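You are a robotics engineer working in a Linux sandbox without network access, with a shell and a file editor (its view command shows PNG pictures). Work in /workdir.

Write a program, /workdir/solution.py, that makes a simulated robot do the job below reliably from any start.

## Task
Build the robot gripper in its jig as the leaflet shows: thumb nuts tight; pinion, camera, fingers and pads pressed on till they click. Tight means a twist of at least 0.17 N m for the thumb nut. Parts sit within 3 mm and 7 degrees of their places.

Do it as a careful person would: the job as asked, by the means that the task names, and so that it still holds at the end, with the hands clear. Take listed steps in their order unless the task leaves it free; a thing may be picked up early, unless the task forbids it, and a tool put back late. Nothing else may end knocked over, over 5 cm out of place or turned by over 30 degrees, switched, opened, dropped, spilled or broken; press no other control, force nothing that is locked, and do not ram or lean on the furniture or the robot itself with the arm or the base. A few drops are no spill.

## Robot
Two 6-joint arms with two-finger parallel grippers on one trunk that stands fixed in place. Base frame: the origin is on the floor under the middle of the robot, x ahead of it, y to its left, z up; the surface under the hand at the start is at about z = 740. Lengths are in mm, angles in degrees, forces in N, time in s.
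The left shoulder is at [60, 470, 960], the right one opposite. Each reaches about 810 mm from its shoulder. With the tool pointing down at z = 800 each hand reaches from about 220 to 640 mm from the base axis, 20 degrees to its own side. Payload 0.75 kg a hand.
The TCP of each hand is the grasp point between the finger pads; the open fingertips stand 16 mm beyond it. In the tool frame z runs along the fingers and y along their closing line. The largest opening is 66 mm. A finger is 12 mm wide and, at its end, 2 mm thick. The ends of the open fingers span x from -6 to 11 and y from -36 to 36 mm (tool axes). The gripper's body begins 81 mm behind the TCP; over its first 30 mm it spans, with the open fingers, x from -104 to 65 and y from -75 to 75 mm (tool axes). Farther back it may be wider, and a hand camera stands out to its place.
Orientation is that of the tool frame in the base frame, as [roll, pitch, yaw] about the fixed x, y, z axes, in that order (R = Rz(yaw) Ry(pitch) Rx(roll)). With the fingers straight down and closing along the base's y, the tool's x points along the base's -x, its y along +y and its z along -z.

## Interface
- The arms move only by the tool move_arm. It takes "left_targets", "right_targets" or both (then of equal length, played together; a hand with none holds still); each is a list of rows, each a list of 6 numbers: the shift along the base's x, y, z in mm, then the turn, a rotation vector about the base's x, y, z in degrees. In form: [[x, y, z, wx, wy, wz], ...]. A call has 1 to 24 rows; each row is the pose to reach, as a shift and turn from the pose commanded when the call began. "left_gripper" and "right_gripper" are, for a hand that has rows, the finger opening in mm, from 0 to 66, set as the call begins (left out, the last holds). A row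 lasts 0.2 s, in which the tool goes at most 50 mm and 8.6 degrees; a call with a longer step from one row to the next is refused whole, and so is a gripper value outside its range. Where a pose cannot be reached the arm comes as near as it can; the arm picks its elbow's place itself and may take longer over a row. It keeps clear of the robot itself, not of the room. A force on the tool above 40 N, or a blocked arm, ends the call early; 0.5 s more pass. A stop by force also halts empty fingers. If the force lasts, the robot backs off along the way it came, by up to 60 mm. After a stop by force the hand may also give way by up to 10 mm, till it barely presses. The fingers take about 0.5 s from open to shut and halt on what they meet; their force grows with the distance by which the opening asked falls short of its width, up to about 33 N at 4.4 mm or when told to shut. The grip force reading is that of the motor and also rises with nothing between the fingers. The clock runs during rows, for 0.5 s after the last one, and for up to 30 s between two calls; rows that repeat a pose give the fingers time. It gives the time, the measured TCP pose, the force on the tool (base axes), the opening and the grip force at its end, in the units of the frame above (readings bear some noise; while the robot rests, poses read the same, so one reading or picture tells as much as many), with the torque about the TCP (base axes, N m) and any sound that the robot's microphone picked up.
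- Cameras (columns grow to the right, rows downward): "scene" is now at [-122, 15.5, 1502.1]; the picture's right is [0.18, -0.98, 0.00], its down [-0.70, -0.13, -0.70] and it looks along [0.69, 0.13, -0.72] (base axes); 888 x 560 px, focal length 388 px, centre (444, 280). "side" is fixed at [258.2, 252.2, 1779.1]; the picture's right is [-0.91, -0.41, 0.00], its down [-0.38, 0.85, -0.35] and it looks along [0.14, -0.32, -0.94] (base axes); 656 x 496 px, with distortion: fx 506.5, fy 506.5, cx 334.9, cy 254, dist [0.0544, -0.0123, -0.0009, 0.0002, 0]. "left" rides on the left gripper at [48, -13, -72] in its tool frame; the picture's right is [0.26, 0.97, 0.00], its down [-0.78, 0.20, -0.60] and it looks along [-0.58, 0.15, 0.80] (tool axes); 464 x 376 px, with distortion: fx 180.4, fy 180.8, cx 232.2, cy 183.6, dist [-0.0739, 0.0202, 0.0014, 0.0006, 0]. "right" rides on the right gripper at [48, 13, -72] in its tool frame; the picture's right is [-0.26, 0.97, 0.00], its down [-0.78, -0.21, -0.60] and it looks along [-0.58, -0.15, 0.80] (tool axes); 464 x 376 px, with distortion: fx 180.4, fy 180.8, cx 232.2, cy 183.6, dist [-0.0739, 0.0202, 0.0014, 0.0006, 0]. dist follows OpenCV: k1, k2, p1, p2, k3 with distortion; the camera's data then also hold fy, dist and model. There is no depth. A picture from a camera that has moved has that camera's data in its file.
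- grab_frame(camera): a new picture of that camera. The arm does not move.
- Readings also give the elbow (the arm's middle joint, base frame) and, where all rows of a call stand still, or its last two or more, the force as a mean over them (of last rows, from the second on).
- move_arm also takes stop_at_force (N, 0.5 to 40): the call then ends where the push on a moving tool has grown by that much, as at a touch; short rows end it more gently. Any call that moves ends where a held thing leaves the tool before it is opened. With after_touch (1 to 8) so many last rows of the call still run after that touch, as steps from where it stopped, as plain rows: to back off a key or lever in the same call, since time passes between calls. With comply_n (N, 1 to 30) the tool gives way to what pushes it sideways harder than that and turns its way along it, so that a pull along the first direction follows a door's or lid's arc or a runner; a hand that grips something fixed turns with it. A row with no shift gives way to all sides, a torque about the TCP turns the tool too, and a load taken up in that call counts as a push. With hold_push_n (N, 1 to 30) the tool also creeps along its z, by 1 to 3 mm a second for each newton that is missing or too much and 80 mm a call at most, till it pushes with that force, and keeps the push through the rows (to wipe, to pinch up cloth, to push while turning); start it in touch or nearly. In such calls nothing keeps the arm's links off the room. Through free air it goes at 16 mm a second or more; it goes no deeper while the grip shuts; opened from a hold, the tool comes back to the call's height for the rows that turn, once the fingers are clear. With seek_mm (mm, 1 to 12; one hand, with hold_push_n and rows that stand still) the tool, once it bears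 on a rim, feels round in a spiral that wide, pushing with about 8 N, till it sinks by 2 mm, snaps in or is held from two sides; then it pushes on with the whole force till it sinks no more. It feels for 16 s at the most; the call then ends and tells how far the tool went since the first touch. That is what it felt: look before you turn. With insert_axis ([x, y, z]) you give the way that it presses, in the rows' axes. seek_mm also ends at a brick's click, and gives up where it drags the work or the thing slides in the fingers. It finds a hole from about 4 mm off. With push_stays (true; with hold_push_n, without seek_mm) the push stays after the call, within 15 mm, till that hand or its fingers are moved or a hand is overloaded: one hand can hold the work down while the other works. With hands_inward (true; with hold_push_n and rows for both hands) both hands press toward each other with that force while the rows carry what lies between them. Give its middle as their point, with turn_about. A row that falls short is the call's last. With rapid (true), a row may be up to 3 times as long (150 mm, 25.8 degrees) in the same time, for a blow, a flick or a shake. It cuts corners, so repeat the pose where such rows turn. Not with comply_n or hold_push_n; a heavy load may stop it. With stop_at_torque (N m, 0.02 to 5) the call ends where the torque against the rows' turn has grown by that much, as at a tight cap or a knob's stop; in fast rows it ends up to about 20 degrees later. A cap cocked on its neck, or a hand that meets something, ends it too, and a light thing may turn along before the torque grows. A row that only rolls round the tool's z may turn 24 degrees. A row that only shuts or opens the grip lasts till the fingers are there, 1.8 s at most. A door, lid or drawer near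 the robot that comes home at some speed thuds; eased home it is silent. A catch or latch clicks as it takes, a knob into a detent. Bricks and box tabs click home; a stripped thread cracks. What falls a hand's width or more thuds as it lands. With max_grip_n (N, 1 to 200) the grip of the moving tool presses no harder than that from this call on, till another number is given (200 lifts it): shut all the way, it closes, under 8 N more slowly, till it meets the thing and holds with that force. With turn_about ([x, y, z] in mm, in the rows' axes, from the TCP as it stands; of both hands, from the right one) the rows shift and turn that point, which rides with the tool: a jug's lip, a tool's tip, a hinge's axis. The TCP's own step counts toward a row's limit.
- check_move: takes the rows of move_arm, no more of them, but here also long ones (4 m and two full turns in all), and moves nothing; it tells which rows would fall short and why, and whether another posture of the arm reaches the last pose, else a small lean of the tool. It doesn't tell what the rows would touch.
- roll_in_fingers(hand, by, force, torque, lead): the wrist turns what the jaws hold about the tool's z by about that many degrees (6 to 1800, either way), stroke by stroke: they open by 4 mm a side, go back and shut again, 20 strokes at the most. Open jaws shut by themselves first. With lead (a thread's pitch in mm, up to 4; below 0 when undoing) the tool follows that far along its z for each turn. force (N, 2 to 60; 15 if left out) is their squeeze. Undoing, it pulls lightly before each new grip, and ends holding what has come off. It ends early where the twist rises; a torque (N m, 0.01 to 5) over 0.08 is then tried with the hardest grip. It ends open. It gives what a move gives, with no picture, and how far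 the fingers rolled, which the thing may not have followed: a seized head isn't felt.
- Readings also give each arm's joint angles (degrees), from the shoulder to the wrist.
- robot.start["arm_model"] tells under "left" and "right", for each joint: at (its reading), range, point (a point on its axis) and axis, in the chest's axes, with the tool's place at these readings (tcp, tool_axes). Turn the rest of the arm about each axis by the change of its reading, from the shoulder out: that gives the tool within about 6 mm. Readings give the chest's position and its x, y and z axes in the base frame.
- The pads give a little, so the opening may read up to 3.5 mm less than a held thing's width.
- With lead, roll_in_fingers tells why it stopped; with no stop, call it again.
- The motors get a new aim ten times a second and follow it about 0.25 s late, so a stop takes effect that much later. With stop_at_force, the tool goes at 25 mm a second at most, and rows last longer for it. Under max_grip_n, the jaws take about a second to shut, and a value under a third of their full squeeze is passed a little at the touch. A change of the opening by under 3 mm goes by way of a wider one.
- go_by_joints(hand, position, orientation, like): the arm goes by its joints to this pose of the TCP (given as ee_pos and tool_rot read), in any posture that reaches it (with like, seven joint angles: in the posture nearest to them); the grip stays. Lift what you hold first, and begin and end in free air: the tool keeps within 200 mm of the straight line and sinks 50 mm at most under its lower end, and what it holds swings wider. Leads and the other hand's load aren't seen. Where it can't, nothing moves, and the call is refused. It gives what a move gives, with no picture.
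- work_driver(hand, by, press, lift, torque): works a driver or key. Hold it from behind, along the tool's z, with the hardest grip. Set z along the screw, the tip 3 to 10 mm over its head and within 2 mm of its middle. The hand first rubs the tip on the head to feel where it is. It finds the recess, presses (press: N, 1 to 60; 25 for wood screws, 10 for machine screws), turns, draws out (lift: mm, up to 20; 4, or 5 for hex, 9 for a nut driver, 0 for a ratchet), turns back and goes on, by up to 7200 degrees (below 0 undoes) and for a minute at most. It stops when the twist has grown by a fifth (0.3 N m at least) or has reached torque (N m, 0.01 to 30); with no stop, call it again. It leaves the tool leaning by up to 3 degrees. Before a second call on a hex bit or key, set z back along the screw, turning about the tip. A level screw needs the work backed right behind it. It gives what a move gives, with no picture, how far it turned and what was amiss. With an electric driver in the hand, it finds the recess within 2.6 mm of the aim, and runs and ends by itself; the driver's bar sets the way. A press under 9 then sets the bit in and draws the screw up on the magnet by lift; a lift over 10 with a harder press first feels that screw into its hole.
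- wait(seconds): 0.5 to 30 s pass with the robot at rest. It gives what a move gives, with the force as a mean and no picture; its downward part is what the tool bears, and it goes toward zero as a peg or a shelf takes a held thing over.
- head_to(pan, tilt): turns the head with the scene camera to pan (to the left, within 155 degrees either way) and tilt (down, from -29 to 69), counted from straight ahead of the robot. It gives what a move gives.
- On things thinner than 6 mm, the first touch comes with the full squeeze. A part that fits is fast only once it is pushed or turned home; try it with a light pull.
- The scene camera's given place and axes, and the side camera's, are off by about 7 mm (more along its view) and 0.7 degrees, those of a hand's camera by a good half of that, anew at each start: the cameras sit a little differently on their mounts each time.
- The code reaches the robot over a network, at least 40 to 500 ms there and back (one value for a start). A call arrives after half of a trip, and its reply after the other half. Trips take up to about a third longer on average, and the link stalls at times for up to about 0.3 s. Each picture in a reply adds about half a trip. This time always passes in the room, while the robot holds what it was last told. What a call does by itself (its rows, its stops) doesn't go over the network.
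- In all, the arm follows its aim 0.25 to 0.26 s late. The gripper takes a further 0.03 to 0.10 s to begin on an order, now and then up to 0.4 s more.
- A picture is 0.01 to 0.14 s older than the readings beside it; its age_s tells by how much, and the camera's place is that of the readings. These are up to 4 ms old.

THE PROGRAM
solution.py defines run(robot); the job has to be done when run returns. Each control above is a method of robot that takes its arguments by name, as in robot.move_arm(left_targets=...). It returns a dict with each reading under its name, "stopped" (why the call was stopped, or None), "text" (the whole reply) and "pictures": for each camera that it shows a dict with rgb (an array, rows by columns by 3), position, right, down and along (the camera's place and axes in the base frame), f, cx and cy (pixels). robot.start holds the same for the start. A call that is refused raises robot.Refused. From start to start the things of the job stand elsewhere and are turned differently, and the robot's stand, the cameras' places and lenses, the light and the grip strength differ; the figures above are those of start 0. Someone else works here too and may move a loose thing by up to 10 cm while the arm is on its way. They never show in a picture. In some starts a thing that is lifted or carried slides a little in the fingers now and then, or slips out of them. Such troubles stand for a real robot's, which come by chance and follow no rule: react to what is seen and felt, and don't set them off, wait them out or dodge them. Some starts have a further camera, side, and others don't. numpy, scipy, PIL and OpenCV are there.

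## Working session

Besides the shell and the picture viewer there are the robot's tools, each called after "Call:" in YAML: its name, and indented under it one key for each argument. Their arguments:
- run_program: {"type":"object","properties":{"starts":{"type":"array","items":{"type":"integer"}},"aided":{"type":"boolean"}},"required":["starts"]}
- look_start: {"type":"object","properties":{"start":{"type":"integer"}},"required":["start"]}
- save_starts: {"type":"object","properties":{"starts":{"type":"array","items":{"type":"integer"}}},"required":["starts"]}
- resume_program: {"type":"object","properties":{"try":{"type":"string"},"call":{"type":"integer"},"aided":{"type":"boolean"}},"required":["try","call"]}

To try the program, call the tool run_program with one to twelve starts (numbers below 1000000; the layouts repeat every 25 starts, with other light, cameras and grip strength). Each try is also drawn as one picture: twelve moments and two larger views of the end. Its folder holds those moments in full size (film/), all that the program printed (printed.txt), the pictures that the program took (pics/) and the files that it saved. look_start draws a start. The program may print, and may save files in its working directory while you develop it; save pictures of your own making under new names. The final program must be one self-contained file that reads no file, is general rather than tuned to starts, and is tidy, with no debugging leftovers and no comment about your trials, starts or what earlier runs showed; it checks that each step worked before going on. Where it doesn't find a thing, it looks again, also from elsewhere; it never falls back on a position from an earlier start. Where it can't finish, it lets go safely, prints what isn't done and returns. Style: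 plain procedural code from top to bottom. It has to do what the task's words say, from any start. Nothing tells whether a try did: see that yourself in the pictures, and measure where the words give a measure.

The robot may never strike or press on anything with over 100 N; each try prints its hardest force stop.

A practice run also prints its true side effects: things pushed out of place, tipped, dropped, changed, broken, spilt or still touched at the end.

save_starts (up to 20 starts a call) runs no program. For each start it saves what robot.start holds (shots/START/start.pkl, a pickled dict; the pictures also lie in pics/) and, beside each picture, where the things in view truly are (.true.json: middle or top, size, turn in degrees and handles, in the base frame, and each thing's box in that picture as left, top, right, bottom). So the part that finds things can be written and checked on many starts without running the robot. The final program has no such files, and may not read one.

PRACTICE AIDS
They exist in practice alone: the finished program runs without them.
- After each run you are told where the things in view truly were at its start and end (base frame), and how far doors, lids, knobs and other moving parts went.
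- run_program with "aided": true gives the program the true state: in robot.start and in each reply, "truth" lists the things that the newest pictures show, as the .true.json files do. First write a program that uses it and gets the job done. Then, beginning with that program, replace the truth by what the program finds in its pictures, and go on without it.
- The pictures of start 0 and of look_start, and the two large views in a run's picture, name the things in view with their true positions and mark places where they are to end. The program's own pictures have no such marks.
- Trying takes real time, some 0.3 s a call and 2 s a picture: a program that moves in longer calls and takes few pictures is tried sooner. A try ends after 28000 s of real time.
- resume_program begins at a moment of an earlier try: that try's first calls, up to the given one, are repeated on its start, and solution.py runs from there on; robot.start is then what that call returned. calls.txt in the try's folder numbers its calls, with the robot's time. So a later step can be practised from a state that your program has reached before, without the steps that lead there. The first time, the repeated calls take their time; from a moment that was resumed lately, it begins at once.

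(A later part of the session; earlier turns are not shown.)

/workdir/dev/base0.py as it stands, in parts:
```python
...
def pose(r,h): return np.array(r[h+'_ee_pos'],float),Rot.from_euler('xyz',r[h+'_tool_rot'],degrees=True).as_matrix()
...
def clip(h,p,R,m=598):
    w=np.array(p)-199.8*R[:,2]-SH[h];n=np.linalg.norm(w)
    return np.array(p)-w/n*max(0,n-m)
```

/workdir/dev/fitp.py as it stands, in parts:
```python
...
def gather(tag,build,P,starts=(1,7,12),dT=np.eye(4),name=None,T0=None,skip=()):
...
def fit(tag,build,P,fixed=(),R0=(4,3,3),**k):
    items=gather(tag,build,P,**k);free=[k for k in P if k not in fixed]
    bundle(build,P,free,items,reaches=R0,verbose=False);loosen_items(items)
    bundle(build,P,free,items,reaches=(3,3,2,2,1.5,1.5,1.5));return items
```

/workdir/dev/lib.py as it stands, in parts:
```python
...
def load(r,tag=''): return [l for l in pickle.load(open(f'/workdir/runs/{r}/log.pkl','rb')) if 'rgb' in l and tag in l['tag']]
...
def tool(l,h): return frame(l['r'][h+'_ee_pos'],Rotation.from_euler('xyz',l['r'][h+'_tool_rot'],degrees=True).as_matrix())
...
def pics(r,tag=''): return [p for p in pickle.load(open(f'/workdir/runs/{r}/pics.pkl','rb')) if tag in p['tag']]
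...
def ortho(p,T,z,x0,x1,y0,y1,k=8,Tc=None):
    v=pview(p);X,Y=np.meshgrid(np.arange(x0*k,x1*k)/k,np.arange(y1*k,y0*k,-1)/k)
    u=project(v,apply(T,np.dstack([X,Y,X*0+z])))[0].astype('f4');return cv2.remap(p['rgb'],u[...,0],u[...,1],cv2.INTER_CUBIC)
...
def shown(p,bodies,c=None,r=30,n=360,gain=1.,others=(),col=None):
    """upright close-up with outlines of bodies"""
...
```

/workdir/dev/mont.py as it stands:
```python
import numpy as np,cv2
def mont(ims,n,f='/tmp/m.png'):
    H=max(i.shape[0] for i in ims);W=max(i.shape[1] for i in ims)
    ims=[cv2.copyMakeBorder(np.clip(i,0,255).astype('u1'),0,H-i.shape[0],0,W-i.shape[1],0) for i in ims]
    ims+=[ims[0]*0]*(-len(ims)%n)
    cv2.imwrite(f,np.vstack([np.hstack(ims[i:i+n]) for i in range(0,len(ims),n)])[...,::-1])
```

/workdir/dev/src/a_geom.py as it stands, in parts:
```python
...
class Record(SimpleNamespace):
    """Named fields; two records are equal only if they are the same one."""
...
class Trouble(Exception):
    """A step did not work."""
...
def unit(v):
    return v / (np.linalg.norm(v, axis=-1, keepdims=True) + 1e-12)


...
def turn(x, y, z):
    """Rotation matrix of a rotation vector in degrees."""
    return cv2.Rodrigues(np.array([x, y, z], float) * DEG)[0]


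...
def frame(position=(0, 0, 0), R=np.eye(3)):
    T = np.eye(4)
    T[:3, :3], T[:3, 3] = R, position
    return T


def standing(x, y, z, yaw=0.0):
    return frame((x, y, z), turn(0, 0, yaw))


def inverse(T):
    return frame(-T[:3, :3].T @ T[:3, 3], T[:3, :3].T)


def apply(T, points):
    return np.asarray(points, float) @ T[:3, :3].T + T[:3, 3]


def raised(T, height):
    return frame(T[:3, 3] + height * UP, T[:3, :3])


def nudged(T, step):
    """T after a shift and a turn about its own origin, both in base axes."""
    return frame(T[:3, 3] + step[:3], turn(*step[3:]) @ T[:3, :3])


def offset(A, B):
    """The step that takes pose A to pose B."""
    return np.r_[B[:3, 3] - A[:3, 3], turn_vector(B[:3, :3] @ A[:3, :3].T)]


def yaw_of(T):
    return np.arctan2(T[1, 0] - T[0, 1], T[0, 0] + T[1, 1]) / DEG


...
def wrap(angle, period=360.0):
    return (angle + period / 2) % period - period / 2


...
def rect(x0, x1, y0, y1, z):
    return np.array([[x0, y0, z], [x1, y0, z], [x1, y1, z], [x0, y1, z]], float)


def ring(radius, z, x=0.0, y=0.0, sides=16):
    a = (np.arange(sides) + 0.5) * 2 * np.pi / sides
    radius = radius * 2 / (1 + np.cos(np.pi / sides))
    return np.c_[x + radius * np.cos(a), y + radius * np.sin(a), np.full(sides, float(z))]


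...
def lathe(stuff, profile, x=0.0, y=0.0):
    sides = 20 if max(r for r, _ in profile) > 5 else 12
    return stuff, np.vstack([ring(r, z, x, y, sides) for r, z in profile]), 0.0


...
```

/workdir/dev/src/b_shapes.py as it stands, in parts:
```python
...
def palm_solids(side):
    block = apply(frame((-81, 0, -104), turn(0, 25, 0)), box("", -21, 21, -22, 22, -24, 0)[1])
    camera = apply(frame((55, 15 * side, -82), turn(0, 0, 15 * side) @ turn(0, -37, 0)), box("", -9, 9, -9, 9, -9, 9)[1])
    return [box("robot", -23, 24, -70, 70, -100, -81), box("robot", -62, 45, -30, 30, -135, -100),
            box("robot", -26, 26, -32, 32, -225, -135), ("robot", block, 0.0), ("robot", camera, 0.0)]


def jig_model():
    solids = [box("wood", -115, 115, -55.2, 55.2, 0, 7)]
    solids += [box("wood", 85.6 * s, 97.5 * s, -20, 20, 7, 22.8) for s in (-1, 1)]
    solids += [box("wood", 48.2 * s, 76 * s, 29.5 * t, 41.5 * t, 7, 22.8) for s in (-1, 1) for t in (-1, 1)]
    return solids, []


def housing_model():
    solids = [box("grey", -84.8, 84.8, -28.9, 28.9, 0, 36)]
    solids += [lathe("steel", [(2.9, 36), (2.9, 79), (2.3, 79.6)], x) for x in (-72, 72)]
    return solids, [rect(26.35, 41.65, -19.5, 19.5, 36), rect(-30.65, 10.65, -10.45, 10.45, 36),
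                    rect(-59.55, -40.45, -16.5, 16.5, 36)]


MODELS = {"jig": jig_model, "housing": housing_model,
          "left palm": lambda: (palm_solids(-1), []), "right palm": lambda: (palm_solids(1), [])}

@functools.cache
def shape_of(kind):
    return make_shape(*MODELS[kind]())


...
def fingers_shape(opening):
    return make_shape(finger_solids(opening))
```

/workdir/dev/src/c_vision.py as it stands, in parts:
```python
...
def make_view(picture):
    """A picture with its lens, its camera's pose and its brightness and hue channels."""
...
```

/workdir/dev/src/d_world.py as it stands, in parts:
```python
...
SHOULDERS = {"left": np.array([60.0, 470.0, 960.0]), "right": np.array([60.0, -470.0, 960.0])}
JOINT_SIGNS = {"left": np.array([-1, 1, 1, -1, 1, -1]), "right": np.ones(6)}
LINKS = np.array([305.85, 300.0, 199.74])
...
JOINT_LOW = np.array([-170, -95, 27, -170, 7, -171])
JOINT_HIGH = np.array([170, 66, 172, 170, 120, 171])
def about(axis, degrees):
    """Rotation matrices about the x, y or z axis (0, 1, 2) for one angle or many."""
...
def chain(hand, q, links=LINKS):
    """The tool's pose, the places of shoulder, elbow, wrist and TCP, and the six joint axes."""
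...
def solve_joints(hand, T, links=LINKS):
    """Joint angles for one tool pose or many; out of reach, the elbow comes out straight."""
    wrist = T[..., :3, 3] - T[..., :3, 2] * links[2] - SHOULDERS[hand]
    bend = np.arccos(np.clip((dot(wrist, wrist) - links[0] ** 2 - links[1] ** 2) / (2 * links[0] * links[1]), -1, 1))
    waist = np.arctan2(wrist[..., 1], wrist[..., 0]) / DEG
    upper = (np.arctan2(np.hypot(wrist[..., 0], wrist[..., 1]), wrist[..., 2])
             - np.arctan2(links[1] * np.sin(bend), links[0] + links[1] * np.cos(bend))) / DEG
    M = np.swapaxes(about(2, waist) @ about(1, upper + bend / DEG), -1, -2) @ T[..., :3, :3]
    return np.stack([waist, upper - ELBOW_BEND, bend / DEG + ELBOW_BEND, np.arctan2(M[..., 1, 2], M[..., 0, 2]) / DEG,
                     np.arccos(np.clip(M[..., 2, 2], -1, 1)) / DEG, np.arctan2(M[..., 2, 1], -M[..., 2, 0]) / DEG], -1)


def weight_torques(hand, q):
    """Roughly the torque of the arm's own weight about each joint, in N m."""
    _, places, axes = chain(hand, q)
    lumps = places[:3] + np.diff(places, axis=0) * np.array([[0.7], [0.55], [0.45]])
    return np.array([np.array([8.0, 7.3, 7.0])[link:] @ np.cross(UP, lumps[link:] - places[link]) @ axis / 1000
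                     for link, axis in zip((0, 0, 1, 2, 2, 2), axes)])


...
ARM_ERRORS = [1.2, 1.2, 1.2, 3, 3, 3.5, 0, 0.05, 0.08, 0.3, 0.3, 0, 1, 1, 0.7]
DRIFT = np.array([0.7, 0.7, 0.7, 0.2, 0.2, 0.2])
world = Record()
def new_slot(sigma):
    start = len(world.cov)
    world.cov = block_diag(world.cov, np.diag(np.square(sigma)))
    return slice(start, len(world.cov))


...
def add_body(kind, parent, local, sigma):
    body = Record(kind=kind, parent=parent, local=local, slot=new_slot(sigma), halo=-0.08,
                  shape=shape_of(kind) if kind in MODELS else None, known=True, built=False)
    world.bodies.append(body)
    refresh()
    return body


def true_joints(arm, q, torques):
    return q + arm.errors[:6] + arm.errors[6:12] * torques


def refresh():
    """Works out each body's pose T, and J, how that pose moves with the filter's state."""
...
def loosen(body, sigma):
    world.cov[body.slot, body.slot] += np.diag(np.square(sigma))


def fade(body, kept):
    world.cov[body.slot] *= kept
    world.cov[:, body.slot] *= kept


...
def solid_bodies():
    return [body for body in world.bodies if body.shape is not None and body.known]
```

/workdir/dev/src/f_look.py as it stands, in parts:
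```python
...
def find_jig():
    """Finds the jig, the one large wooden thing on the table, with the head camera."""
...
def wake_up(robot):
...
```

View /tmp/m.png

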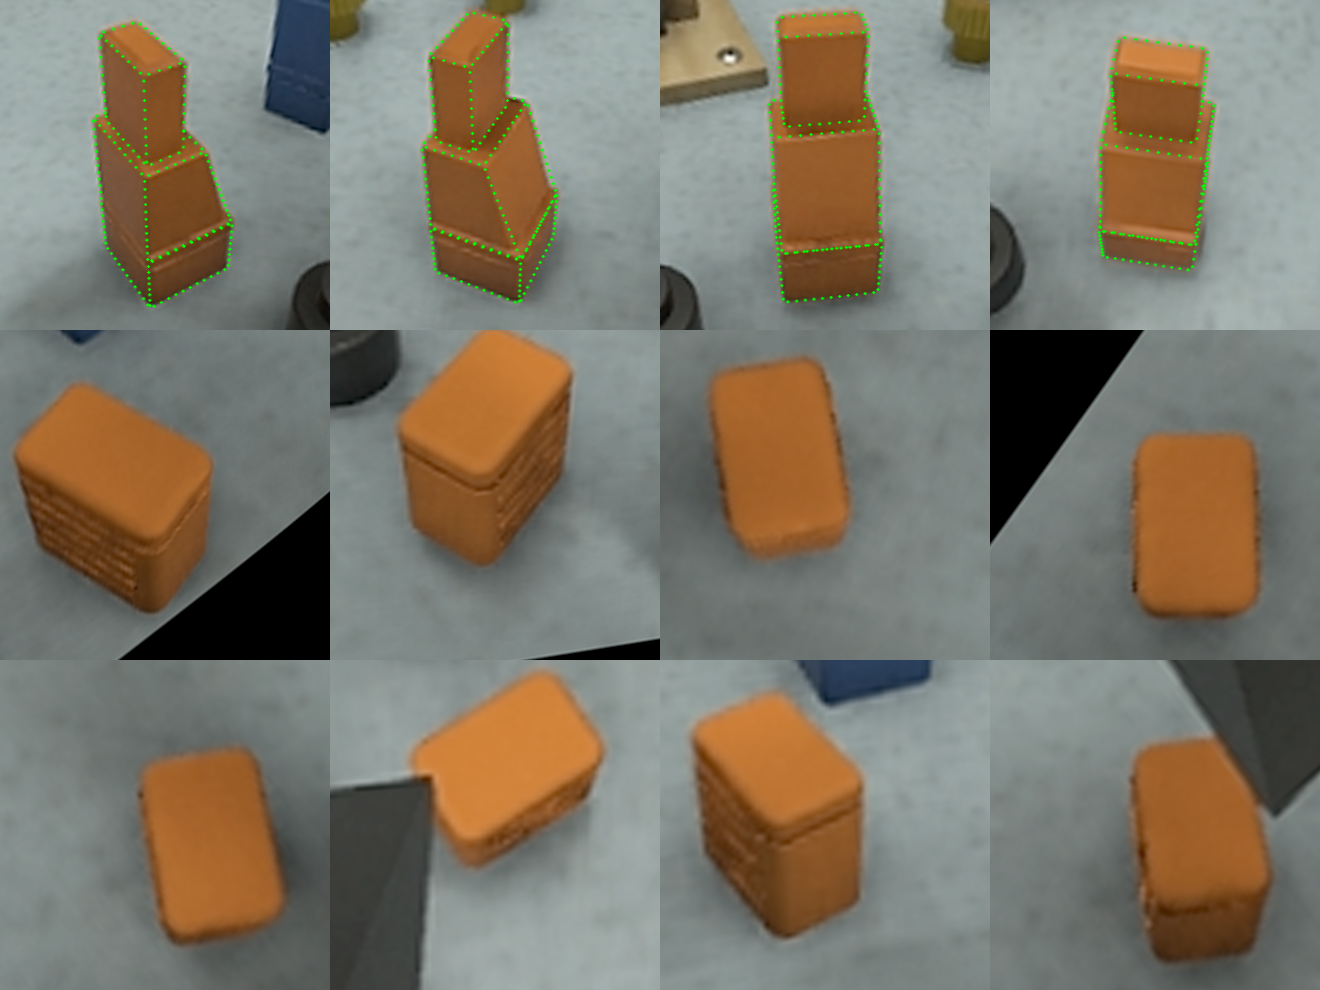

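```bash
cd /workdir && cat > /tmp/f.py <<'E'
import sys;sys.path.insert(0,'/workdir/dev')
import fitp
from fitp import *
Q=pics('014_start1');Q=[Q[k] for k in (92,104,102,93,103,105,101,94,89,84,99,100,91,90,97,98,106,79,87,85)]
fitp.pics=lambda a,b:Q
def rounded(x,y,r,z):
    return np.array([[(x-r)*np.sign(np.cos(a))+r*np.cos(a)*1.02,(y-r)*np.sign(np.sin(a))+r*np.sin(a)*1.02,z] for a in (np.arange(12)+.5)*np.pi/6])
def pad(P):
    p=Record(**P);return [('o',np.vstack([rounded(p.x,p.y,p.r,0),rounded(p.x,p.y,p.r,p.h)]),1.0)],[]
best=[]
for yaw in range(-130,-49,10):
    P=dict(x=7.5,y=11,r=3,h=24);I=gather('',pad,P,starts=(1,),T0=standing(563,-310,740,yaw));best.append((np.mean([i['res'] for i in I]),yaw))
print(min(best))
I=fit('',pad,P,starts=(1,),T0=standing(563,-310,740,min(best)[1]));print(np.mean([i['T'][2,3] for i in I]).round(1),yaw_of(I[0]['T']))
E=[apply(inverse(i['T']),i['view'].T[:3,3]) for i in I];o=np.argsort([unit(e)[0] for e in E]);print([E[k] for k in (o[0],o[1],o[-2],o[-1])])
mont([shown(I[i]['view'],[I[i]['body']],r=22,n=300,others=I[i]['others'],gain=1.3) for i in (o[0],o[1],o[-2],o[-1])],4)
def finger(P):
    p=Record(**P)
    return [box('o',-p.a,p.a,-p.a,p.a,0,p.h1,1.),('o',np.vstack([rect(p.x0,p.x1,-p.w,p.w,p.h1),rect(p.x2,p.x3,-p.w,p.w,p.h2)]),1.),box('o',p.b0,p.b1,-p.bw,p.bw,p.h2,p.h3)],[]
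P=dict(a=11,h1=15.5,x0=-10.7,x1=10.7,w=10.5,x2=-10.7,x3=2.5,h2=39.6,b0=-8.7,b1=-.7,bw=8,h3=59)
fitp.pics=pics
I=fit('orange finger',finger,P);print(np.mean([i['T'][2,3] for i in I]).round(1))
E
python3 /tmp/f.py
```

```text
(np.float64(0.9200533868279308), -60)
x=8.02,y=12.02,r=3.22,h=25.65 
res [0.08 0.11 0.15 0.29] 20
740.5 -68.56259039867204
[array([-135.19,  -34.15,  120.49]), array([-118.94,   13.07,  114.47]), array([ 45.22, -65.01, 119.16]), array([  68.54, -165.85,  115.03])]
a=10.74,h1=16.07,x0=-11.02,x1=10.69,w=10.48,x2=-10.77,x3=2.67,h2=39.88,b0=-8.65,b1=-0.72,bw=7.95,h3=59.23 
res [0.15 0.21 0.25 0.32] 27
740.0
```

View /tmp/m.png

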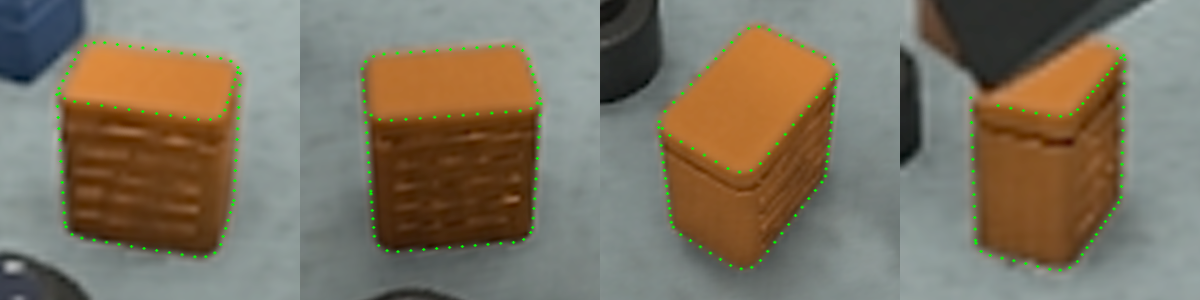

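```bash
cd /workdir && python3 - <<'E'
s=open('dev/src/b_shapes.py').read()
a=s.index('MODELS = {');b=s.index('@functools.cache')
s=s[:a]+'''def frustum(stuff, x, y, levels, shift=0.0):
    """A block of half widths x and y, drawn in by some millimetres at each of its levels."""
    return stuff, np.vstack([rect(shift - x + d, shift + x - d, d - y, y - d, z) for d, z in levels]), 0.0


def pack_model(stuff, x, y):
    return [frustum(stuff, x, y, [(1.1, 0), (0, 1.1), (0, 39.4)])], []


def servo_model():
    return [frustum("black", 19.85, 9.85, [(0.8, 0), (0, 0.8), (0, 8.8)]), box("red", -19.85, 19.85, -9.85, 9.85, 8.8, 28.6),
            box("black", -19.85, 19.85, -9.85, 9.85, 28.6, 39), lathe("black", [(5.6, 39), (5.6, 44.4)], 10),
            lathe("brass", [(2.85, 44.4), (2.85, 53.9), (2.05, 54.9)], 10)], []


def deck_model():
    solids = [box("white", -84.9, 84.9, -28.9, 28.9, 0, 11.5)]
    solids += [lathe("steel", [(2.4, 11.5), (2.4, 21.5), (1.9, 22)], 0, y) for y in (-23.45, 23.45)]
    for s, t in itertools.product((-1, 1), (-1, 1)):
        solids += [box("white", 14.2 * s, 51.8 * s, 17.8 * t, 20.15 * t, 11.5, 16.25),
                   box("white", 13.2 * s, 19.8 * s, 6.05 * t, 8.35 * t, 11.5, 16.25)]
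    return solids, [ring(6.4, 11.5), ring(3.7, 11.5, -72), ring(3.7, 11.5, 72)]


def cover_model():
    solids = [box("steel", -84.8, 84.8, -28.75, 28.75, 0, 7), lathe("steel", [(2.95, 7), (2.95, 14.3), (2.4, 14.9)])]
    return solids, [ring(3.8, 7, x) for x in (-72, 72)] + [rect(24.4 * s, 51.6 * s, -5.9, 5.9, 7) for s in (-1, 1)]


def tube_model(stuff, radius, height, bore):
    return [lathe(stuff, [(radius, 0.1), (radius, height)])], [ring(bore, height, sides=12)]


def rack_model(stuff):
    return [box(stuff, -62.85, -7.05, 9.3, 16.9, 0, 11.9), box(stuff, -7.05, 6.95, -6.9, 16.9, 0, 11.9),
            box(stuff, -5, 5, -5, 5, 11.9, 32.3)], []


def camera_model():
    return [lathe("black", [(11.8, 0.2), (11.8, 13.8)]), lathe("black", [(7.25, 13.8), (7.25, 19)])], []


def nut_model():
    return [lathe("brass", [(7.45, 0), (7.45, 11.8)]), lathe("brass", [(11.7, 11.8), (11.7, 21.8)])], [ring(2.85, 21.8, sides=12)]


def finger_model(stuff):
    slope = np.vstack([rect(-10.8, 10.7, -10.5, 10.5, 16), rect(-10.8, 2.7, -10.5, 10.5, 39.9)])
    return [box(stuff, -10.8, 10.8, -10.75, 10.75, 0, 16, 1.0), (stuff, slope, 1.0),
            box(stuff, -8.65, -0.7, -7.95, 7.95, 39.9, 59.2)], []


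def pad_model(stuff):
    a = (np.arange(12) + 0.5) * np.pi / 6
    x, y = 4.8 * np.sign(np.cos(a)) + 3.28 * np.cos(a), 8.8 * np.sign(np.sin(a)) + 3.28 * np.sin(a)
    return [(stuff, np.vstack([np.c_[x, y, np.full(12, z)] for z in (0.2, 25.9)]), 1.0)], []


MODELS = {"jig": jig_model(), "housing": housing_model(), "deck": deck_model(), "cover": cover_model(),
          "battery": pack_model("yellow", 9, 15.95), "controller": pack_model("green", 7, 18.9), "servo": servo_model(),
          "pinion": tube_model("brass", 9.3, 10.9, 2.95), "roller": tube_model("steel", 6.1, 11, 2.6),
          "spacer": tube_model("black", 7.75, 12.7, 3.2), "palm camera": camera_model(), "thumb nut": nut_model(),
          "blue rack": rack_model("blue"), "orange rack": rack_model("orange"),
          "blue finger": finger_model("blue"), "orange finger": finger_model("orange"),
          "blue pad": pad_model("blue"), "orange pad": pad_model("orange"),
          "left palm": (palm_solids(-1), []), "right palm": (palm_solids(1), [])}


'''+s[b:].replace("MODELS[kind]()","MODELS[kind]")
open('dev/src/b_shapes.py','w').write(s)
E
python3 - <<'E'
import sys;sys.path.insert(0,'/workdir/dev')
from lib import *
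import time;t=time.time()
print({k:len(shape_of(k).edges.at) for k in MODELS},time.time()-t)
A=[]
for s in (0,3,7,11,16,22):
    d=pickle.load(open(f'/workdir/shots/{s}/start.pkl','rb'));v=make_view(d['pictures']['scene'])
    A.append(ortho(dict(rgb=v.rgb,T=v.T,f=v.f,c=v.c,dist=v.dist),standing(0,0,740,-90),0,-700,700,100,1000,.55))
mont(A,2)
E
```

```text
{'jig': 1416, 'housing': 1322, 'deck': 1192, 'cover': 680, 'battery': 226, 'controller': 232, 'servo': 704, 'pinion': 152, 'roller': 152, 'spacer': 172, 'palm camera': 320, 'thumb nut': 352, 'blue rack': 304, 'orange rack': 304, 'blue finger': 313, 'orange finger': 313, 'blue pad': 236, 'orange pad': 236, 'left palm': 1564, 'right palm': 1564} 0.1505274772644043
```

View /tmp/m.png

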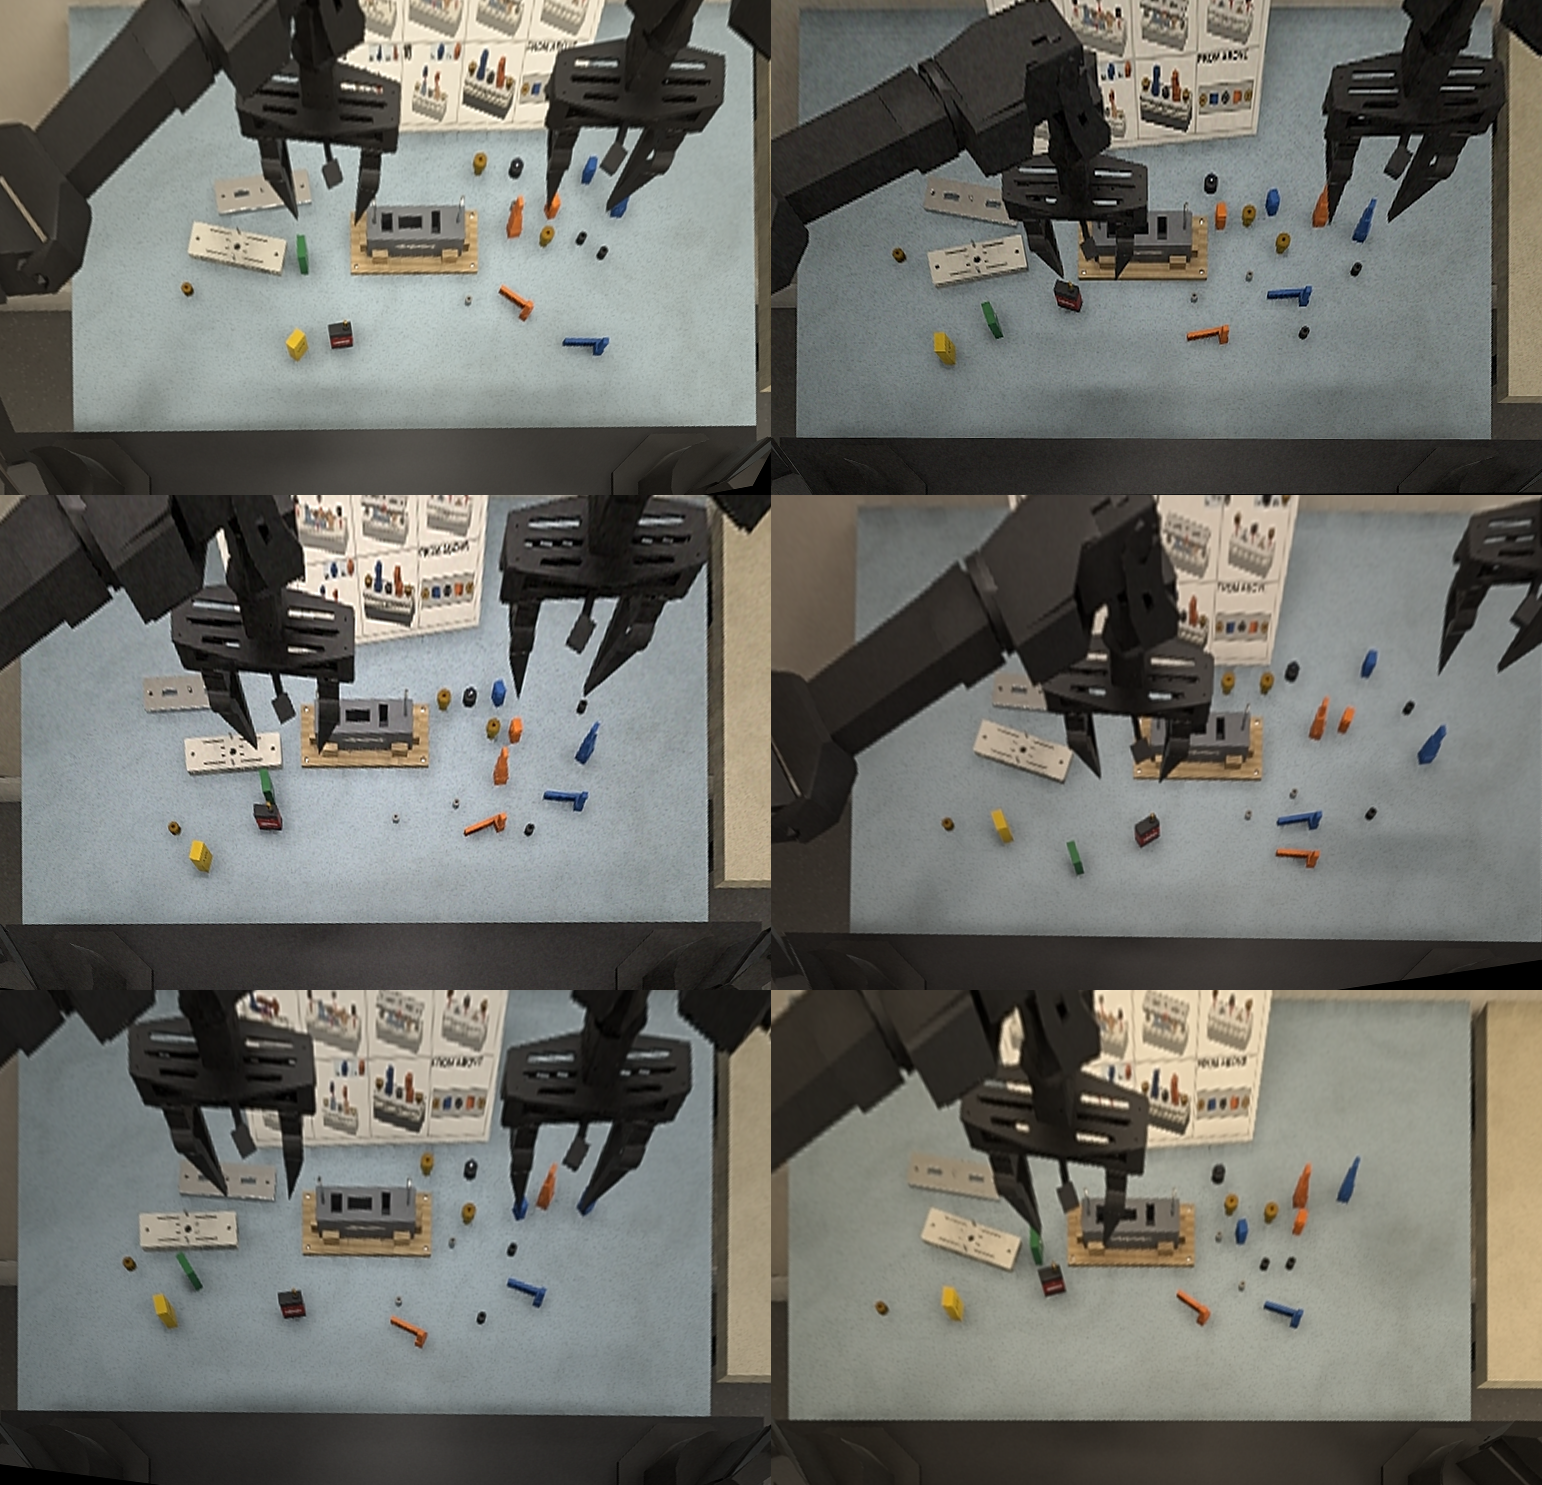

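```bash
cd /workdir && python3 - <<'E'
s=open('dev/src/d_world.py').read()
s=s.replace('''"""Joint angles for one tool pose or many; out of reach, the elbow comes out straight."""''','''"""Joint angles for one tool pose or many; out of reach, the elbow comes out nearly straight."""''')
s=s.replace("(2 * links[0] * links[1]), -1, 1))","(2 * links[0] * links[1]), -1, 0.985))")
s=s.replace('''def weight_torques(''','''def jacobian(hand, q, point):
    """The step (mm, degrees) of a point on the tool per degree of each joint."""
    _, places, axes = chain(hand, q)
    return np.c_[np.cross(axes, point - places[[0, 0, 1, 2, 2, 2]]) * DEG, axes].T


def weight_torques(''')
open('dev/src/d_world.py','w').write(s)
E
cat > dev/src/e_arms.py <<'E'
# ---------------------------------------------------------------- moving the arms
#
# A joint sags under the arm's weight and sticks within a band about its aim, so each aim is
# set off by that much from the angle that is wanted. A push is asked for by a further offset.

SAG = np.array([0, 0.15, 0.15, 1.4, 0.5, 0])
BAND = np.array([0.12, 0.85, 0.42, 0, 0.08, 0.15])
STIFFNESS = np.array([43, 105, 200, 78, 37, 10]) * DEG
MOUNTS = {"left": frame((48.6, -12.8, -73.5), turn(-31.2, -24.0, 72.4)),
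          "right": frame((48.6, 12.8, -73.5), turn(-25.7, -33.4, 100.8))}
TIP = np.array([3.3, 0, 15.8])


def read_pose(hand):
    rotation = Rotation.from_euler("xyz", world.reply[hand + "_tool_rot"], degrees=True)
    return frame(world.reply[hand + "_ee_pos"], rotation.as_matrix())


def read_joints(hand):
    """The joint readings, sharpened by the finer reading of the tool's pose."""
    q = np.delete(world.reply[hand + "_joint angles"], 2) * JOINT_SIGNS[hand]
    T = chain(hand, q)[0]
    J = jacobian(hand, q, T[:3, 3])
    return q + np.linalg.solve(J.T @ J + np.eye(6), J.T @ offset(T, read_pose(hand)))


def add_arm(hand):
    q = read_joints(hand)
    arm = Record(hand=hand, side=np.sign(SHOULDERS[hand][1]), q=q, torques=weight_torques(hand, q), errors=np.zeros(15),
                 slot=new_slot(ARM_ERRORS), aim=q, bias=np.zeros((2, 6)), opening=66.0, held=None)
    world.arms.append(arm)
    arm.tool = add_body("hand", arm, np.eye(4), DRIFT)
    arm.palm = add_body(hand + " palm", arm.tool, np.eye(4), np.zeros(6))
    arm.camera = add_body("camera", arm.tool, MOUNTS[hand], [3.2, 3.2, 3.8, 0.4, 0.4, 0.4])
    arm.tool.shape, arm.tool.halo, arm.palm.halo = fingers_shape(66), 0.6, 3.0


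def other_arm(arm):
    return world.arms[arm is world.arms[0]]


def take_reply(reply):
    world.reply = reply
    for arm in world.arms:
        q = read_joints(arm.hand)
        moved = offset(chain(arm.hand, arm.q)[0], chain(arm.hand, q)[0])
        kept = 0.999 * np.exp(-np.linalg.norm(moved / [250, 250, 250, 50, 50, 50]))
        fade(arm.tool, kept)
        loosen(arm.tool, DRIFT * np.sqrt(1 - kept ** 2))
        arm.tool.local = nudged(np.eye(4), kept * offset(np.eye(4), arm.tool.local))
        arm.q, arm.torques, arm.opening = q, weight_torques(arm.hand, q), reply[arm.hand + "_opening"]
        arm.tool.shape = fingers_shape(max(round(arm.opening), 0))
    refresh()


def reset_aim(arm):
    """Makes the commanded pose the one that is read now."""
    try:
        take_reply(world.robot.go_by_joints(hand=arm.hand, position=world.reply[arm.hand + "_ee_pos"],
                                            orientation=world.reply[arm.hand + "_tool_rot"]))
    except world.robot.Refused:
        pass


def drive(arm, aims, opening=None, rest=0, pace=1.0, **options):
    """Takes the arm's aim through a list of joint angles; tells whether it went all the way."""
    path = [arm.aim]
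    for aim in aims:
        start, aim = path[-1], np.clip(aim, JOINT_LOW - [3, 3, 9, 3, 4, 3], JOINT_HIGH + 3)
        rates = [jacobian(arm.hand, q, chain(arm.hand, q)[1][3]) @ (aim - start) for q in np.linspace(start, aim, 5)]
        count = int((np.linalg.norm(np.reshape(rates, (-1, 2, 3)), axis=2) / [46, 8]).max() / pace) + 1
        path += list(np.linspace(start, aim, count + 1)[1:])
    path = path[1:] + path[-1:] * rest
    if opening is not None:
        options[arm.hand + "_gripper"] = float(np.clip(opening, 0, 66))
    for first in range(0, len(path), 24):
        begin = chain(arm.hand, arm.aim)[0]
        options[arm.hand + "_targets"] = [offset(begin, chain(arm.hand, q)[0]).tolist() for q in path[first:first + 24]]
        take_reply(world.robot.move_arm(**options))
        if world.reply["stopped"] or "out of reach" in world.reply["text"]:
            arm.aim = arm.q
            if "is now the measured one" not in world.reply["text"]:
                reset_aim(arm)
            return False
        arm.aim = path[first:first + 24][-1]
    return True


def joints_for(arm, T):
    """The joint readings at which the tool truly has a pose, or each of many."""
    q = solve_joints(arm.hand, T @ inverse(arm.tool.local), LINKS + arm.errors[12:])
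    return q - arm.errors[:6] - arm.errors[6:12] * (weight_torques(arm.hand, q) if q.ndim == 1 else arm.torques)


def joints_near(arm, T, q):
    return q + wrap(joints_for(arm, T) - q)


def pose_at(arm, q):
    return chain(arm.hand, true_joints(arm, q, arm.torques), LINKS + arm.errors[12:])[0] @ arm.tool.local


def aim_for(arm, q, way):
    """The aim that brings the joints to q when they arrive moving that way (-1 to 1)."""
    bias = (arm.bias[0] * (1 - way) + arm.bias[1] * (1 + way)) / 2
    return q - weight_torques(arm.hand, q) * SAG + BAND * way + bias


def go(arm, stations, opening=None, rest=2, pace=1.0):
    """Takes the joints through a list of angles in free air, and learns from where they come to rest."""
    aims, last, way = [], arm.q, None
    for q in stations:
        before, way = way, np.clip((q - last) / 0.04, -1, 1)
        if before is None or abs(way - before) @ BAND > 0.5:
            aims.append(aim_for(arm, last, 0.8 * way) + [0, 0, 0, 0, 0, 0.9])
        aims.append(aim_for(arm, q, way))
        origin, last = last, q
    if not drive(arm, aims, opening, rest, pace):
        raise Trouble(f"the {arm.hand} arm was stopped on its way")
    if rest >= 2:
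        miss = np.clip(last - arm.q, -0.6, 0.6) * [0.7, 0.8, 0.7, 0.35, 0.35, 0.4]
        miss[:3] *= abs(last - origin)[:3] > 0.03
        arm.bias += miss * (0.7 + np.outer([-0.3, 0.3], way))


def fine_step(arm, step, point, tolerance):
    """Joint angles for a small step of a point on the tool that leave the big, sticky joints alone where they can."""
    J, wanted = jacobian(arm.hand, arm.q, point) / tolerance[:, None], step / tolerance
    choices = []
    for big in itertools.product((0, 1), repeat=3):
        change = np.linalg.lstsq(J * (*big, 1, 1, 1), wanted, rcond=None)[0]
        choices.append((np.sum((J @ change - wanted) ** 2) + 0.4 * sum(big) + 0.01 * change @ change, change))
    return arm.q + min(choices, key=lambda choice: choice[0])[1]


def reach(arm, T, across=1.0, height=1.5, tilt=1.0, tries=5):
    """Brings the fingertips to a pose close by, going by the joint readings."""
    tolerance = np.array([across, across, height, tilt, tilt, tilt])
    for _ in range(tries):
        now = arm.tool.T @ frame(TIP)
        step = offset(now, T @ frame(TIP))
        if (abs(step) < tolerance).all():
            break
        far = np.linalg.norm(step) > 8
        go(arm, [joints_near(arm, T, arm.q) if far else fine_step(arm, step, now[:3, 3], tolerance * [0.3, 0.3, 1, 1, 1, 1])], pace=0.4)


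def leaning(heading, lean, roll=0.0):
    """The tool's axes when its fingers point down and by lean toward a heading."""
    return about(2, heading) @ about(1, -np.asarray(lean)) @ np.diag([-1.0, 1, -1]) @ about(2, roll)


def heading_to(arm, point):
    return np.arctan2(point[1] - SHOULDERS[arm.hand][1], point[0] - SHOULDERS[arm.hand][0]) / DEG


def within_limits(q):
    return ((q > JOINT_LOW) & (q < JOINT_HIGH)).all(-1)


def parking(arm):
    return frame((330, 400 * arm.side, 980), leaning(-15 * arm.side, 10))


E
cat > dev/harness.py <<'E'
"""development wrapper: logs calls, saves pictures with the state of the filter"""
import sys,time,traceback
sys.path.insert(0,'/workdir/dev')
import lib
from lib import *
cv2.setNumThreads(1)
LF=open('log.txt','w');PF=open('pics.pks','wb');MOVES=[];NP=[0]
def log(*a): print(f"[{world.reply['time_s']:.0f}]",*a,file=LF,flush=True)
lib.log=log
_snap,_drive,_observe=lib.snap,lib.drive,lib.observe
TAG=['']
def scene_state(): return [(b.kind,b.T.copy(),b.parent.opening if b.kind=='hand' else None) for b in solid_bodies()]
def snap(arm):
    v=_snap(arm)
    pickle.dump(dict(jpg=cv2.imencode('.jpg',v.rgb[...,::-1],[cv2.IMWRITE_JPEG_QUALITY,98,cv2.IMWRITE_JPEG_SAMPLING_FACTOR,cv2.IMWRITE_JPEG_SAMPLING_FACTOR_444])[1],f=v.f,c=v.c,dist=v.dist,T=v.T,tool=arm.tool.T,op=arm.opening,cam=arm.hand,tag=TAG[0],n=NP[0],t=world.reply['time_s'],bodies=scene_state()),PF);PF.flush()
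    v.n=NP[0];NP[0]+=1;return v
def drive(arm,aims,*a,**k):
    q0,a0=arm.q,arm.aim;r=_drive(arm,aims,*a,**k);MOVES.append(dict(h=arm.hand,q0=q0,a0=a0,aim=arm.aim,q=arm.q,tag=TAG[0],t=world.reply['time_s'],pose=read_pose(arm.hand),args=(a,k),bias=arm.bias.copy(),reply={x:y for x,y in world.reply.items() if x not in('pictures','truth')}))
    if not r:log('SHORT',world.reply['text'])
    return r
def observe(view,body,*a,**k):
    T=inverse(view.camera.T)@body.T;f=_observe(view,body,*a,**k)
    if f is not None and k.get('keep',True):
        B=view.camera.T@T;log('   obs',getattr(view,'n','-'),getattr(view.camera.parent.parent,'hand','s')[0],body.kind,round(f,2),offset(B,body.T))
    return f
lib.snap,lib.drive,lib.observe=snap,drive,observe
def guarded(f):
    def run(robot):
        try:f(robot)
        except Exception:print(traceback.format_exc()[-600:]);log(traceback.format_exc())
        finally:pickle.dump(MOVES,open('moves.pkl','wb'));log('cpu',round(time.process_time()))
    return run
E
cat >> dev/lib.py <<'E'
def stream(r,want=None):
    f=open(glob.glob(f'/workdir/runs/{r}/pics.pks')[0],'rb')
    while True:
        try:p=pickle.load(f)
        except Exception:return
        if want is None or p['n'] in want:p['rgb']=cv2.imdecode(p.pop('jpg'),1)[...,::-1].copy();yield p
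def pbodies(p): return [Record(kind=k,T=T,shape=fingers_shape(max(round(o),0)) if k=='hand' else shape_of(k),halo=.6 if k=='hand' else -.08) for k,T,o in p['bodies'] if k!=p['cam']+' palm']
E
cat > solution.py <<'E'
import sys
sys.path.insert(0,'/workdir/dev')
from harness import *
@guarded
def run(robot):
    wake_up(robot)
    for arm in world.arms:
        reset_aim(arm);observe(snap(arm),arm.tool);go(arm,[joints_for(arm,parking(arm))],30,3);observe(snap(arm),arm.tool)
    find_jig()
    for arm in world.arms:
        c=world.jig.T[:3,3];TAG[0]='jig'
        for dh,le,ro,back,z in((0,25,0,70,150),(-45,45,0,50,140),(0,40,90,20,150),(30,45,170,10,150),(45,45,0,50,140),(0,15,0,130,130)):
            h=heading_to(arm,c);q=joints_for(arm,frame(c+about(2,h+dh/2)@[-back,0,z],leaning(h+dh,le,ro)))
            if not within_limits(q):continue
            go(arm,[q],66,rest=3);v=snap(arm);observe(v,world.housing);observe(v,world.jig)
        TAG[0]='survey'
        for x,y,le in((-230,60,-12),(-230,250,-12),(-230,440,-12),(-50,420,-5),(-50,240,0)):
            p=c+[x,y*arm.side,140];T=frame(p,leaning(0,le));q=joints_for(arm,T)
            if not within_limits(q):log('limits',q);continue
            go(arm,[q]);v=snap(arm);observe(v,world.housing);observe(v,world.jig)
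        TAG[0]='fine'
        h=heading_to(arm,c)
        for dh,le,z in((0,42,110),(0,42,95),(-30,50,110),(-30,50,95)):
            T=frame(c+[0,0,z],leaning(h+dh,le));q=joints_for(arm,T);go(arm,[q]);log('q',q)
            for k in range(5):
                log('err',offset(T@frame(TIP),arm.tool.T@frame(TIP)));reach(arm,T,.2,1,1,1)
        go(arm,[joints_for(arm,raised(T,60)),joints_for(arm,parking(arm))])
E
```

```text
(no output)
```

Call:
run_program:
  starts: [2]
  aided: true

```text
start 2: the program ran to its end; ended at 149 s after 95 calls; force stops 0; side effects: none; picture: runs/015_start2/film.png
truly, at the start (base frame, mm): servo motor middle [414.0, 158.0, 767.0], turned -106.0 degrees; motor controller middle [397.0, 218.0, 760.0], turned -85.0 degrees; battery pack middle [346.0, 275.0, 760.0], turned -74.0 degrees; guide deck middle [522.0, 162.0, 751.0], turned -87.0 degrees; slotted cover middle [660.0, 248.0, 748.0], turned -108.0 degrees; orange rack bar middle [316.0, -204.0, 757.0], turned -62.0 degrees; steel roller middle [417.0, -122.0, 745.0], turned -59.0 degrees; cover spacer middle [634.0, -319.0, 746.0], turned -77.0 degrees; blue rack bar middle [453.0, -366.0, 757.0], turned -111.0 degrees; steel roller middle [453.0, -212.0, 745.0], turned -79.0 degrees; cover spacer middle [510.0, -418.0, 746.0], turned -115.0 degrees; brass pinion middle [562.0, 316.0, 745.0], turned -110.0 degrees; thumb nut middle [667.0, -127.0, 751.0], turned -58.0 degrees; thumb nut middle [557.0, -254.0, 751.0], turned -67.0 degrees; palm camera middle [619.0, -220.0, 749.0], turned -106.0 degrees; orange finger middle [579.0, -385.0, 770.0], turned -92.0 degrees
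truly, at the end (base frame, mm): servo motor middle [414.0, 158.0, 767.0], turned -106.0 degrees; motor controller middle [397.0, 218.0, 760.0], turned -85.0 degrees; battery pack middle [346.0, 275.0, 760.0], turned -74.0 degrees; guide deck middle [522.0, 162.0, 751.0], turned -87.0 degrees; slotted cover middle [660.0, 248.0, 748.0], turned -108.0 degrees; orange rack bar middle [316.0, -204.0, 757.0], turned -62.0 degrees; steel roller middle [417.0, -122.0, 745.0], turned -59.0 degrees; cover spacer middle [634.0, -319.0, 746.0], turned -77.0 degrees; blue rack bar middle [453.0, -366.0, 757.0], turned -111.0 degrees; steel roller middle [453.0, -212.0, 745.0], turned -79.0 degrees; cover spacer middle [510.0, -418.0, 746.0], turned -115.0 degrees; brass pinion middle [562.0, 316.0, 745.0], turned -110.0 degrees; thumb nut middle [667.0, -127.0, 751.0], turned -58.0 degrees; thumb nut middle [557.0, -254.0, 751.0], turned -67.0 degrees; palm camera middle [619.0, -220.0, 749.0], turned -106.0 degrees; orange finger middle [579.0, -385.0, 770.0], turned -92.0 degrees
```

```bash
cd /workdir && grep -v obs runs/015_start2/log.txt | cut -c1-150; ls runs/015_start2; du -sh runs; df -h . | tail -1
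```

```text
[37] q [-47.62  69.42  22.77   2.06  45.27  -2.96]
[37] err [-0.17  3.41  0.64  0.08  0.1  -0.09]
[39] err [ 1.01  2.46 -1.56 -0.06 -0.05 -0.01]
[40] err [ 1.39  0.34  0.96 -0.32 -0.52  0.13]
[42] err [ 0.04  0.11  0.36 -0.17 -0.28 -0.22]
[42] err [ 0.04  0.11  0.36 -0.17 -0.28 -0.22]
[43] q [-47.69  70.2   24.15   2.32  43.09  -3.18]
[43] err [ 2.95 -2.38 13.66 -0.74 -0.88 -0.2 ]
[44] err [-1.05  1.21 -1.16  0.51  0.26 -0.09]
[46] err [ 0.05 -1.19 -0.65 -0.24 -0.14 -0.02]
[47] err [ 0.84  0.58 -0.86  0.09 -0.11  0.56]
[49] err [ 2.89 -2.28 15.29 -0.52 -0.9   0.1 ]
[52] q [-40.46  72.15  21.21 -35.01  49.16  49.07]
[52] err [ 2.27 -0.89 31.23 -1.69 -2.04  0.34]
[54] err [-1.47  1.01 15.74 -0.94 -0.61  0.25]
[55] err [ 0.41 -0.26 20.87 -1.16 -1.59  0.03]
[57] err [-1.93  0.04 14.11 -1.02 -0.92 -0.21]
[58] err [-3.82  1.78  5.59 -0.42 -0.05 -0.04]
[61] q [-40.47  73.57  21.21 -35.74  48.02  50.2 ]
[61] err [ 1.9  -1.33 33.13 -1.8  -2.06  0.13]
[62] err [-0.87  1.44 17.35 -0.77 -1.3   0.1 ]
[64] err [ 0.97 -0.67 31.19 -1.93 -2.1   0.3 ]
[66] err [ 4.   -3.88 55.37 -2.99 -3.46 -0.  ]
[67] err [ 1.68 -0.09 34.85 -1.51 -2.07  0.34]
[112] q [40.32 41.69 77.6  -1.54 16.07 -6.69]
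[112] err [-2.04 -0.91 -3.37 -0.05  0.23 -0.19]
[114] err [ 2.03 -0.58  1.13  0.32 -0.28 -0.58]
[115] err [ 2.13 -1.03  1.    0.29 -0.19  0.03]
[117] err [ 2.53 -3.78 -0.06 -0.1   0.14 -0.43]
[118] err [ 0.87 -1.89 -0.16 -0.21  0.04 -0.08]
[121] q [40.4  43.27 77.87 -2.5  14.23 -5.71]
[121] err [-0.81 -1.16  0.32 -0.13  0.13 -0.27]
[122] err [-1.41  0.01 -1.12  0.06  0.19  0.28]
[124] err [ 1.21 -0.56  0.63  0.13 -0.36 -0.22]
[125] err [-0.31 -0.4   0.24 -0.01  0.15 -0.1 ]
[127] err [ 0.08 -0.45 -1.37 -0.02  0.22 -0.19]
[131] q [ 48.97  45.01  75.55 -64.88  29.74  79.48]
[131] err [ 2.09  0.46  1.92 -0.05  0.01  0.17]
[132] err [ 0.45  0.46  0.44 -0.17  0.55  0.26]
[134] err [-0.07 -0.49 -0.44 -0.34  0.82  0.08]
[135] err [-0.58 -0.56 -0.81 -0.32  1.04  0.03]
[136] err [ 0.13 -0.16  0.69 -0.22  0.68  0.08]
[138] q [ 48.98  46.64  75.65 -67.32  29.    82.36]
[138] err [-0.52  1.48  4.42 -0.11  0.01 -0.01]
[139] err [-0.09 -1.03 -1.93 -0.77 -0.21 -0.24]
[141] err [-0.56  0.62 -1.86 -0.1  -0.04 -0.37]
[142] err [-0.04 -0.8  -1.16 -0.43 -0.14 -0.5 ]
[144] err [-0.4  -0.22  0.45 -0.45 -0.04 -0.27]
[149] cpu 3
calls.txt
film
film.png
log.txt
moves.pkl
pics
pics.pks
printed.txt
solution.py
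914M	runs
/dev/vda        252G  2.5G   79G   3% /
```

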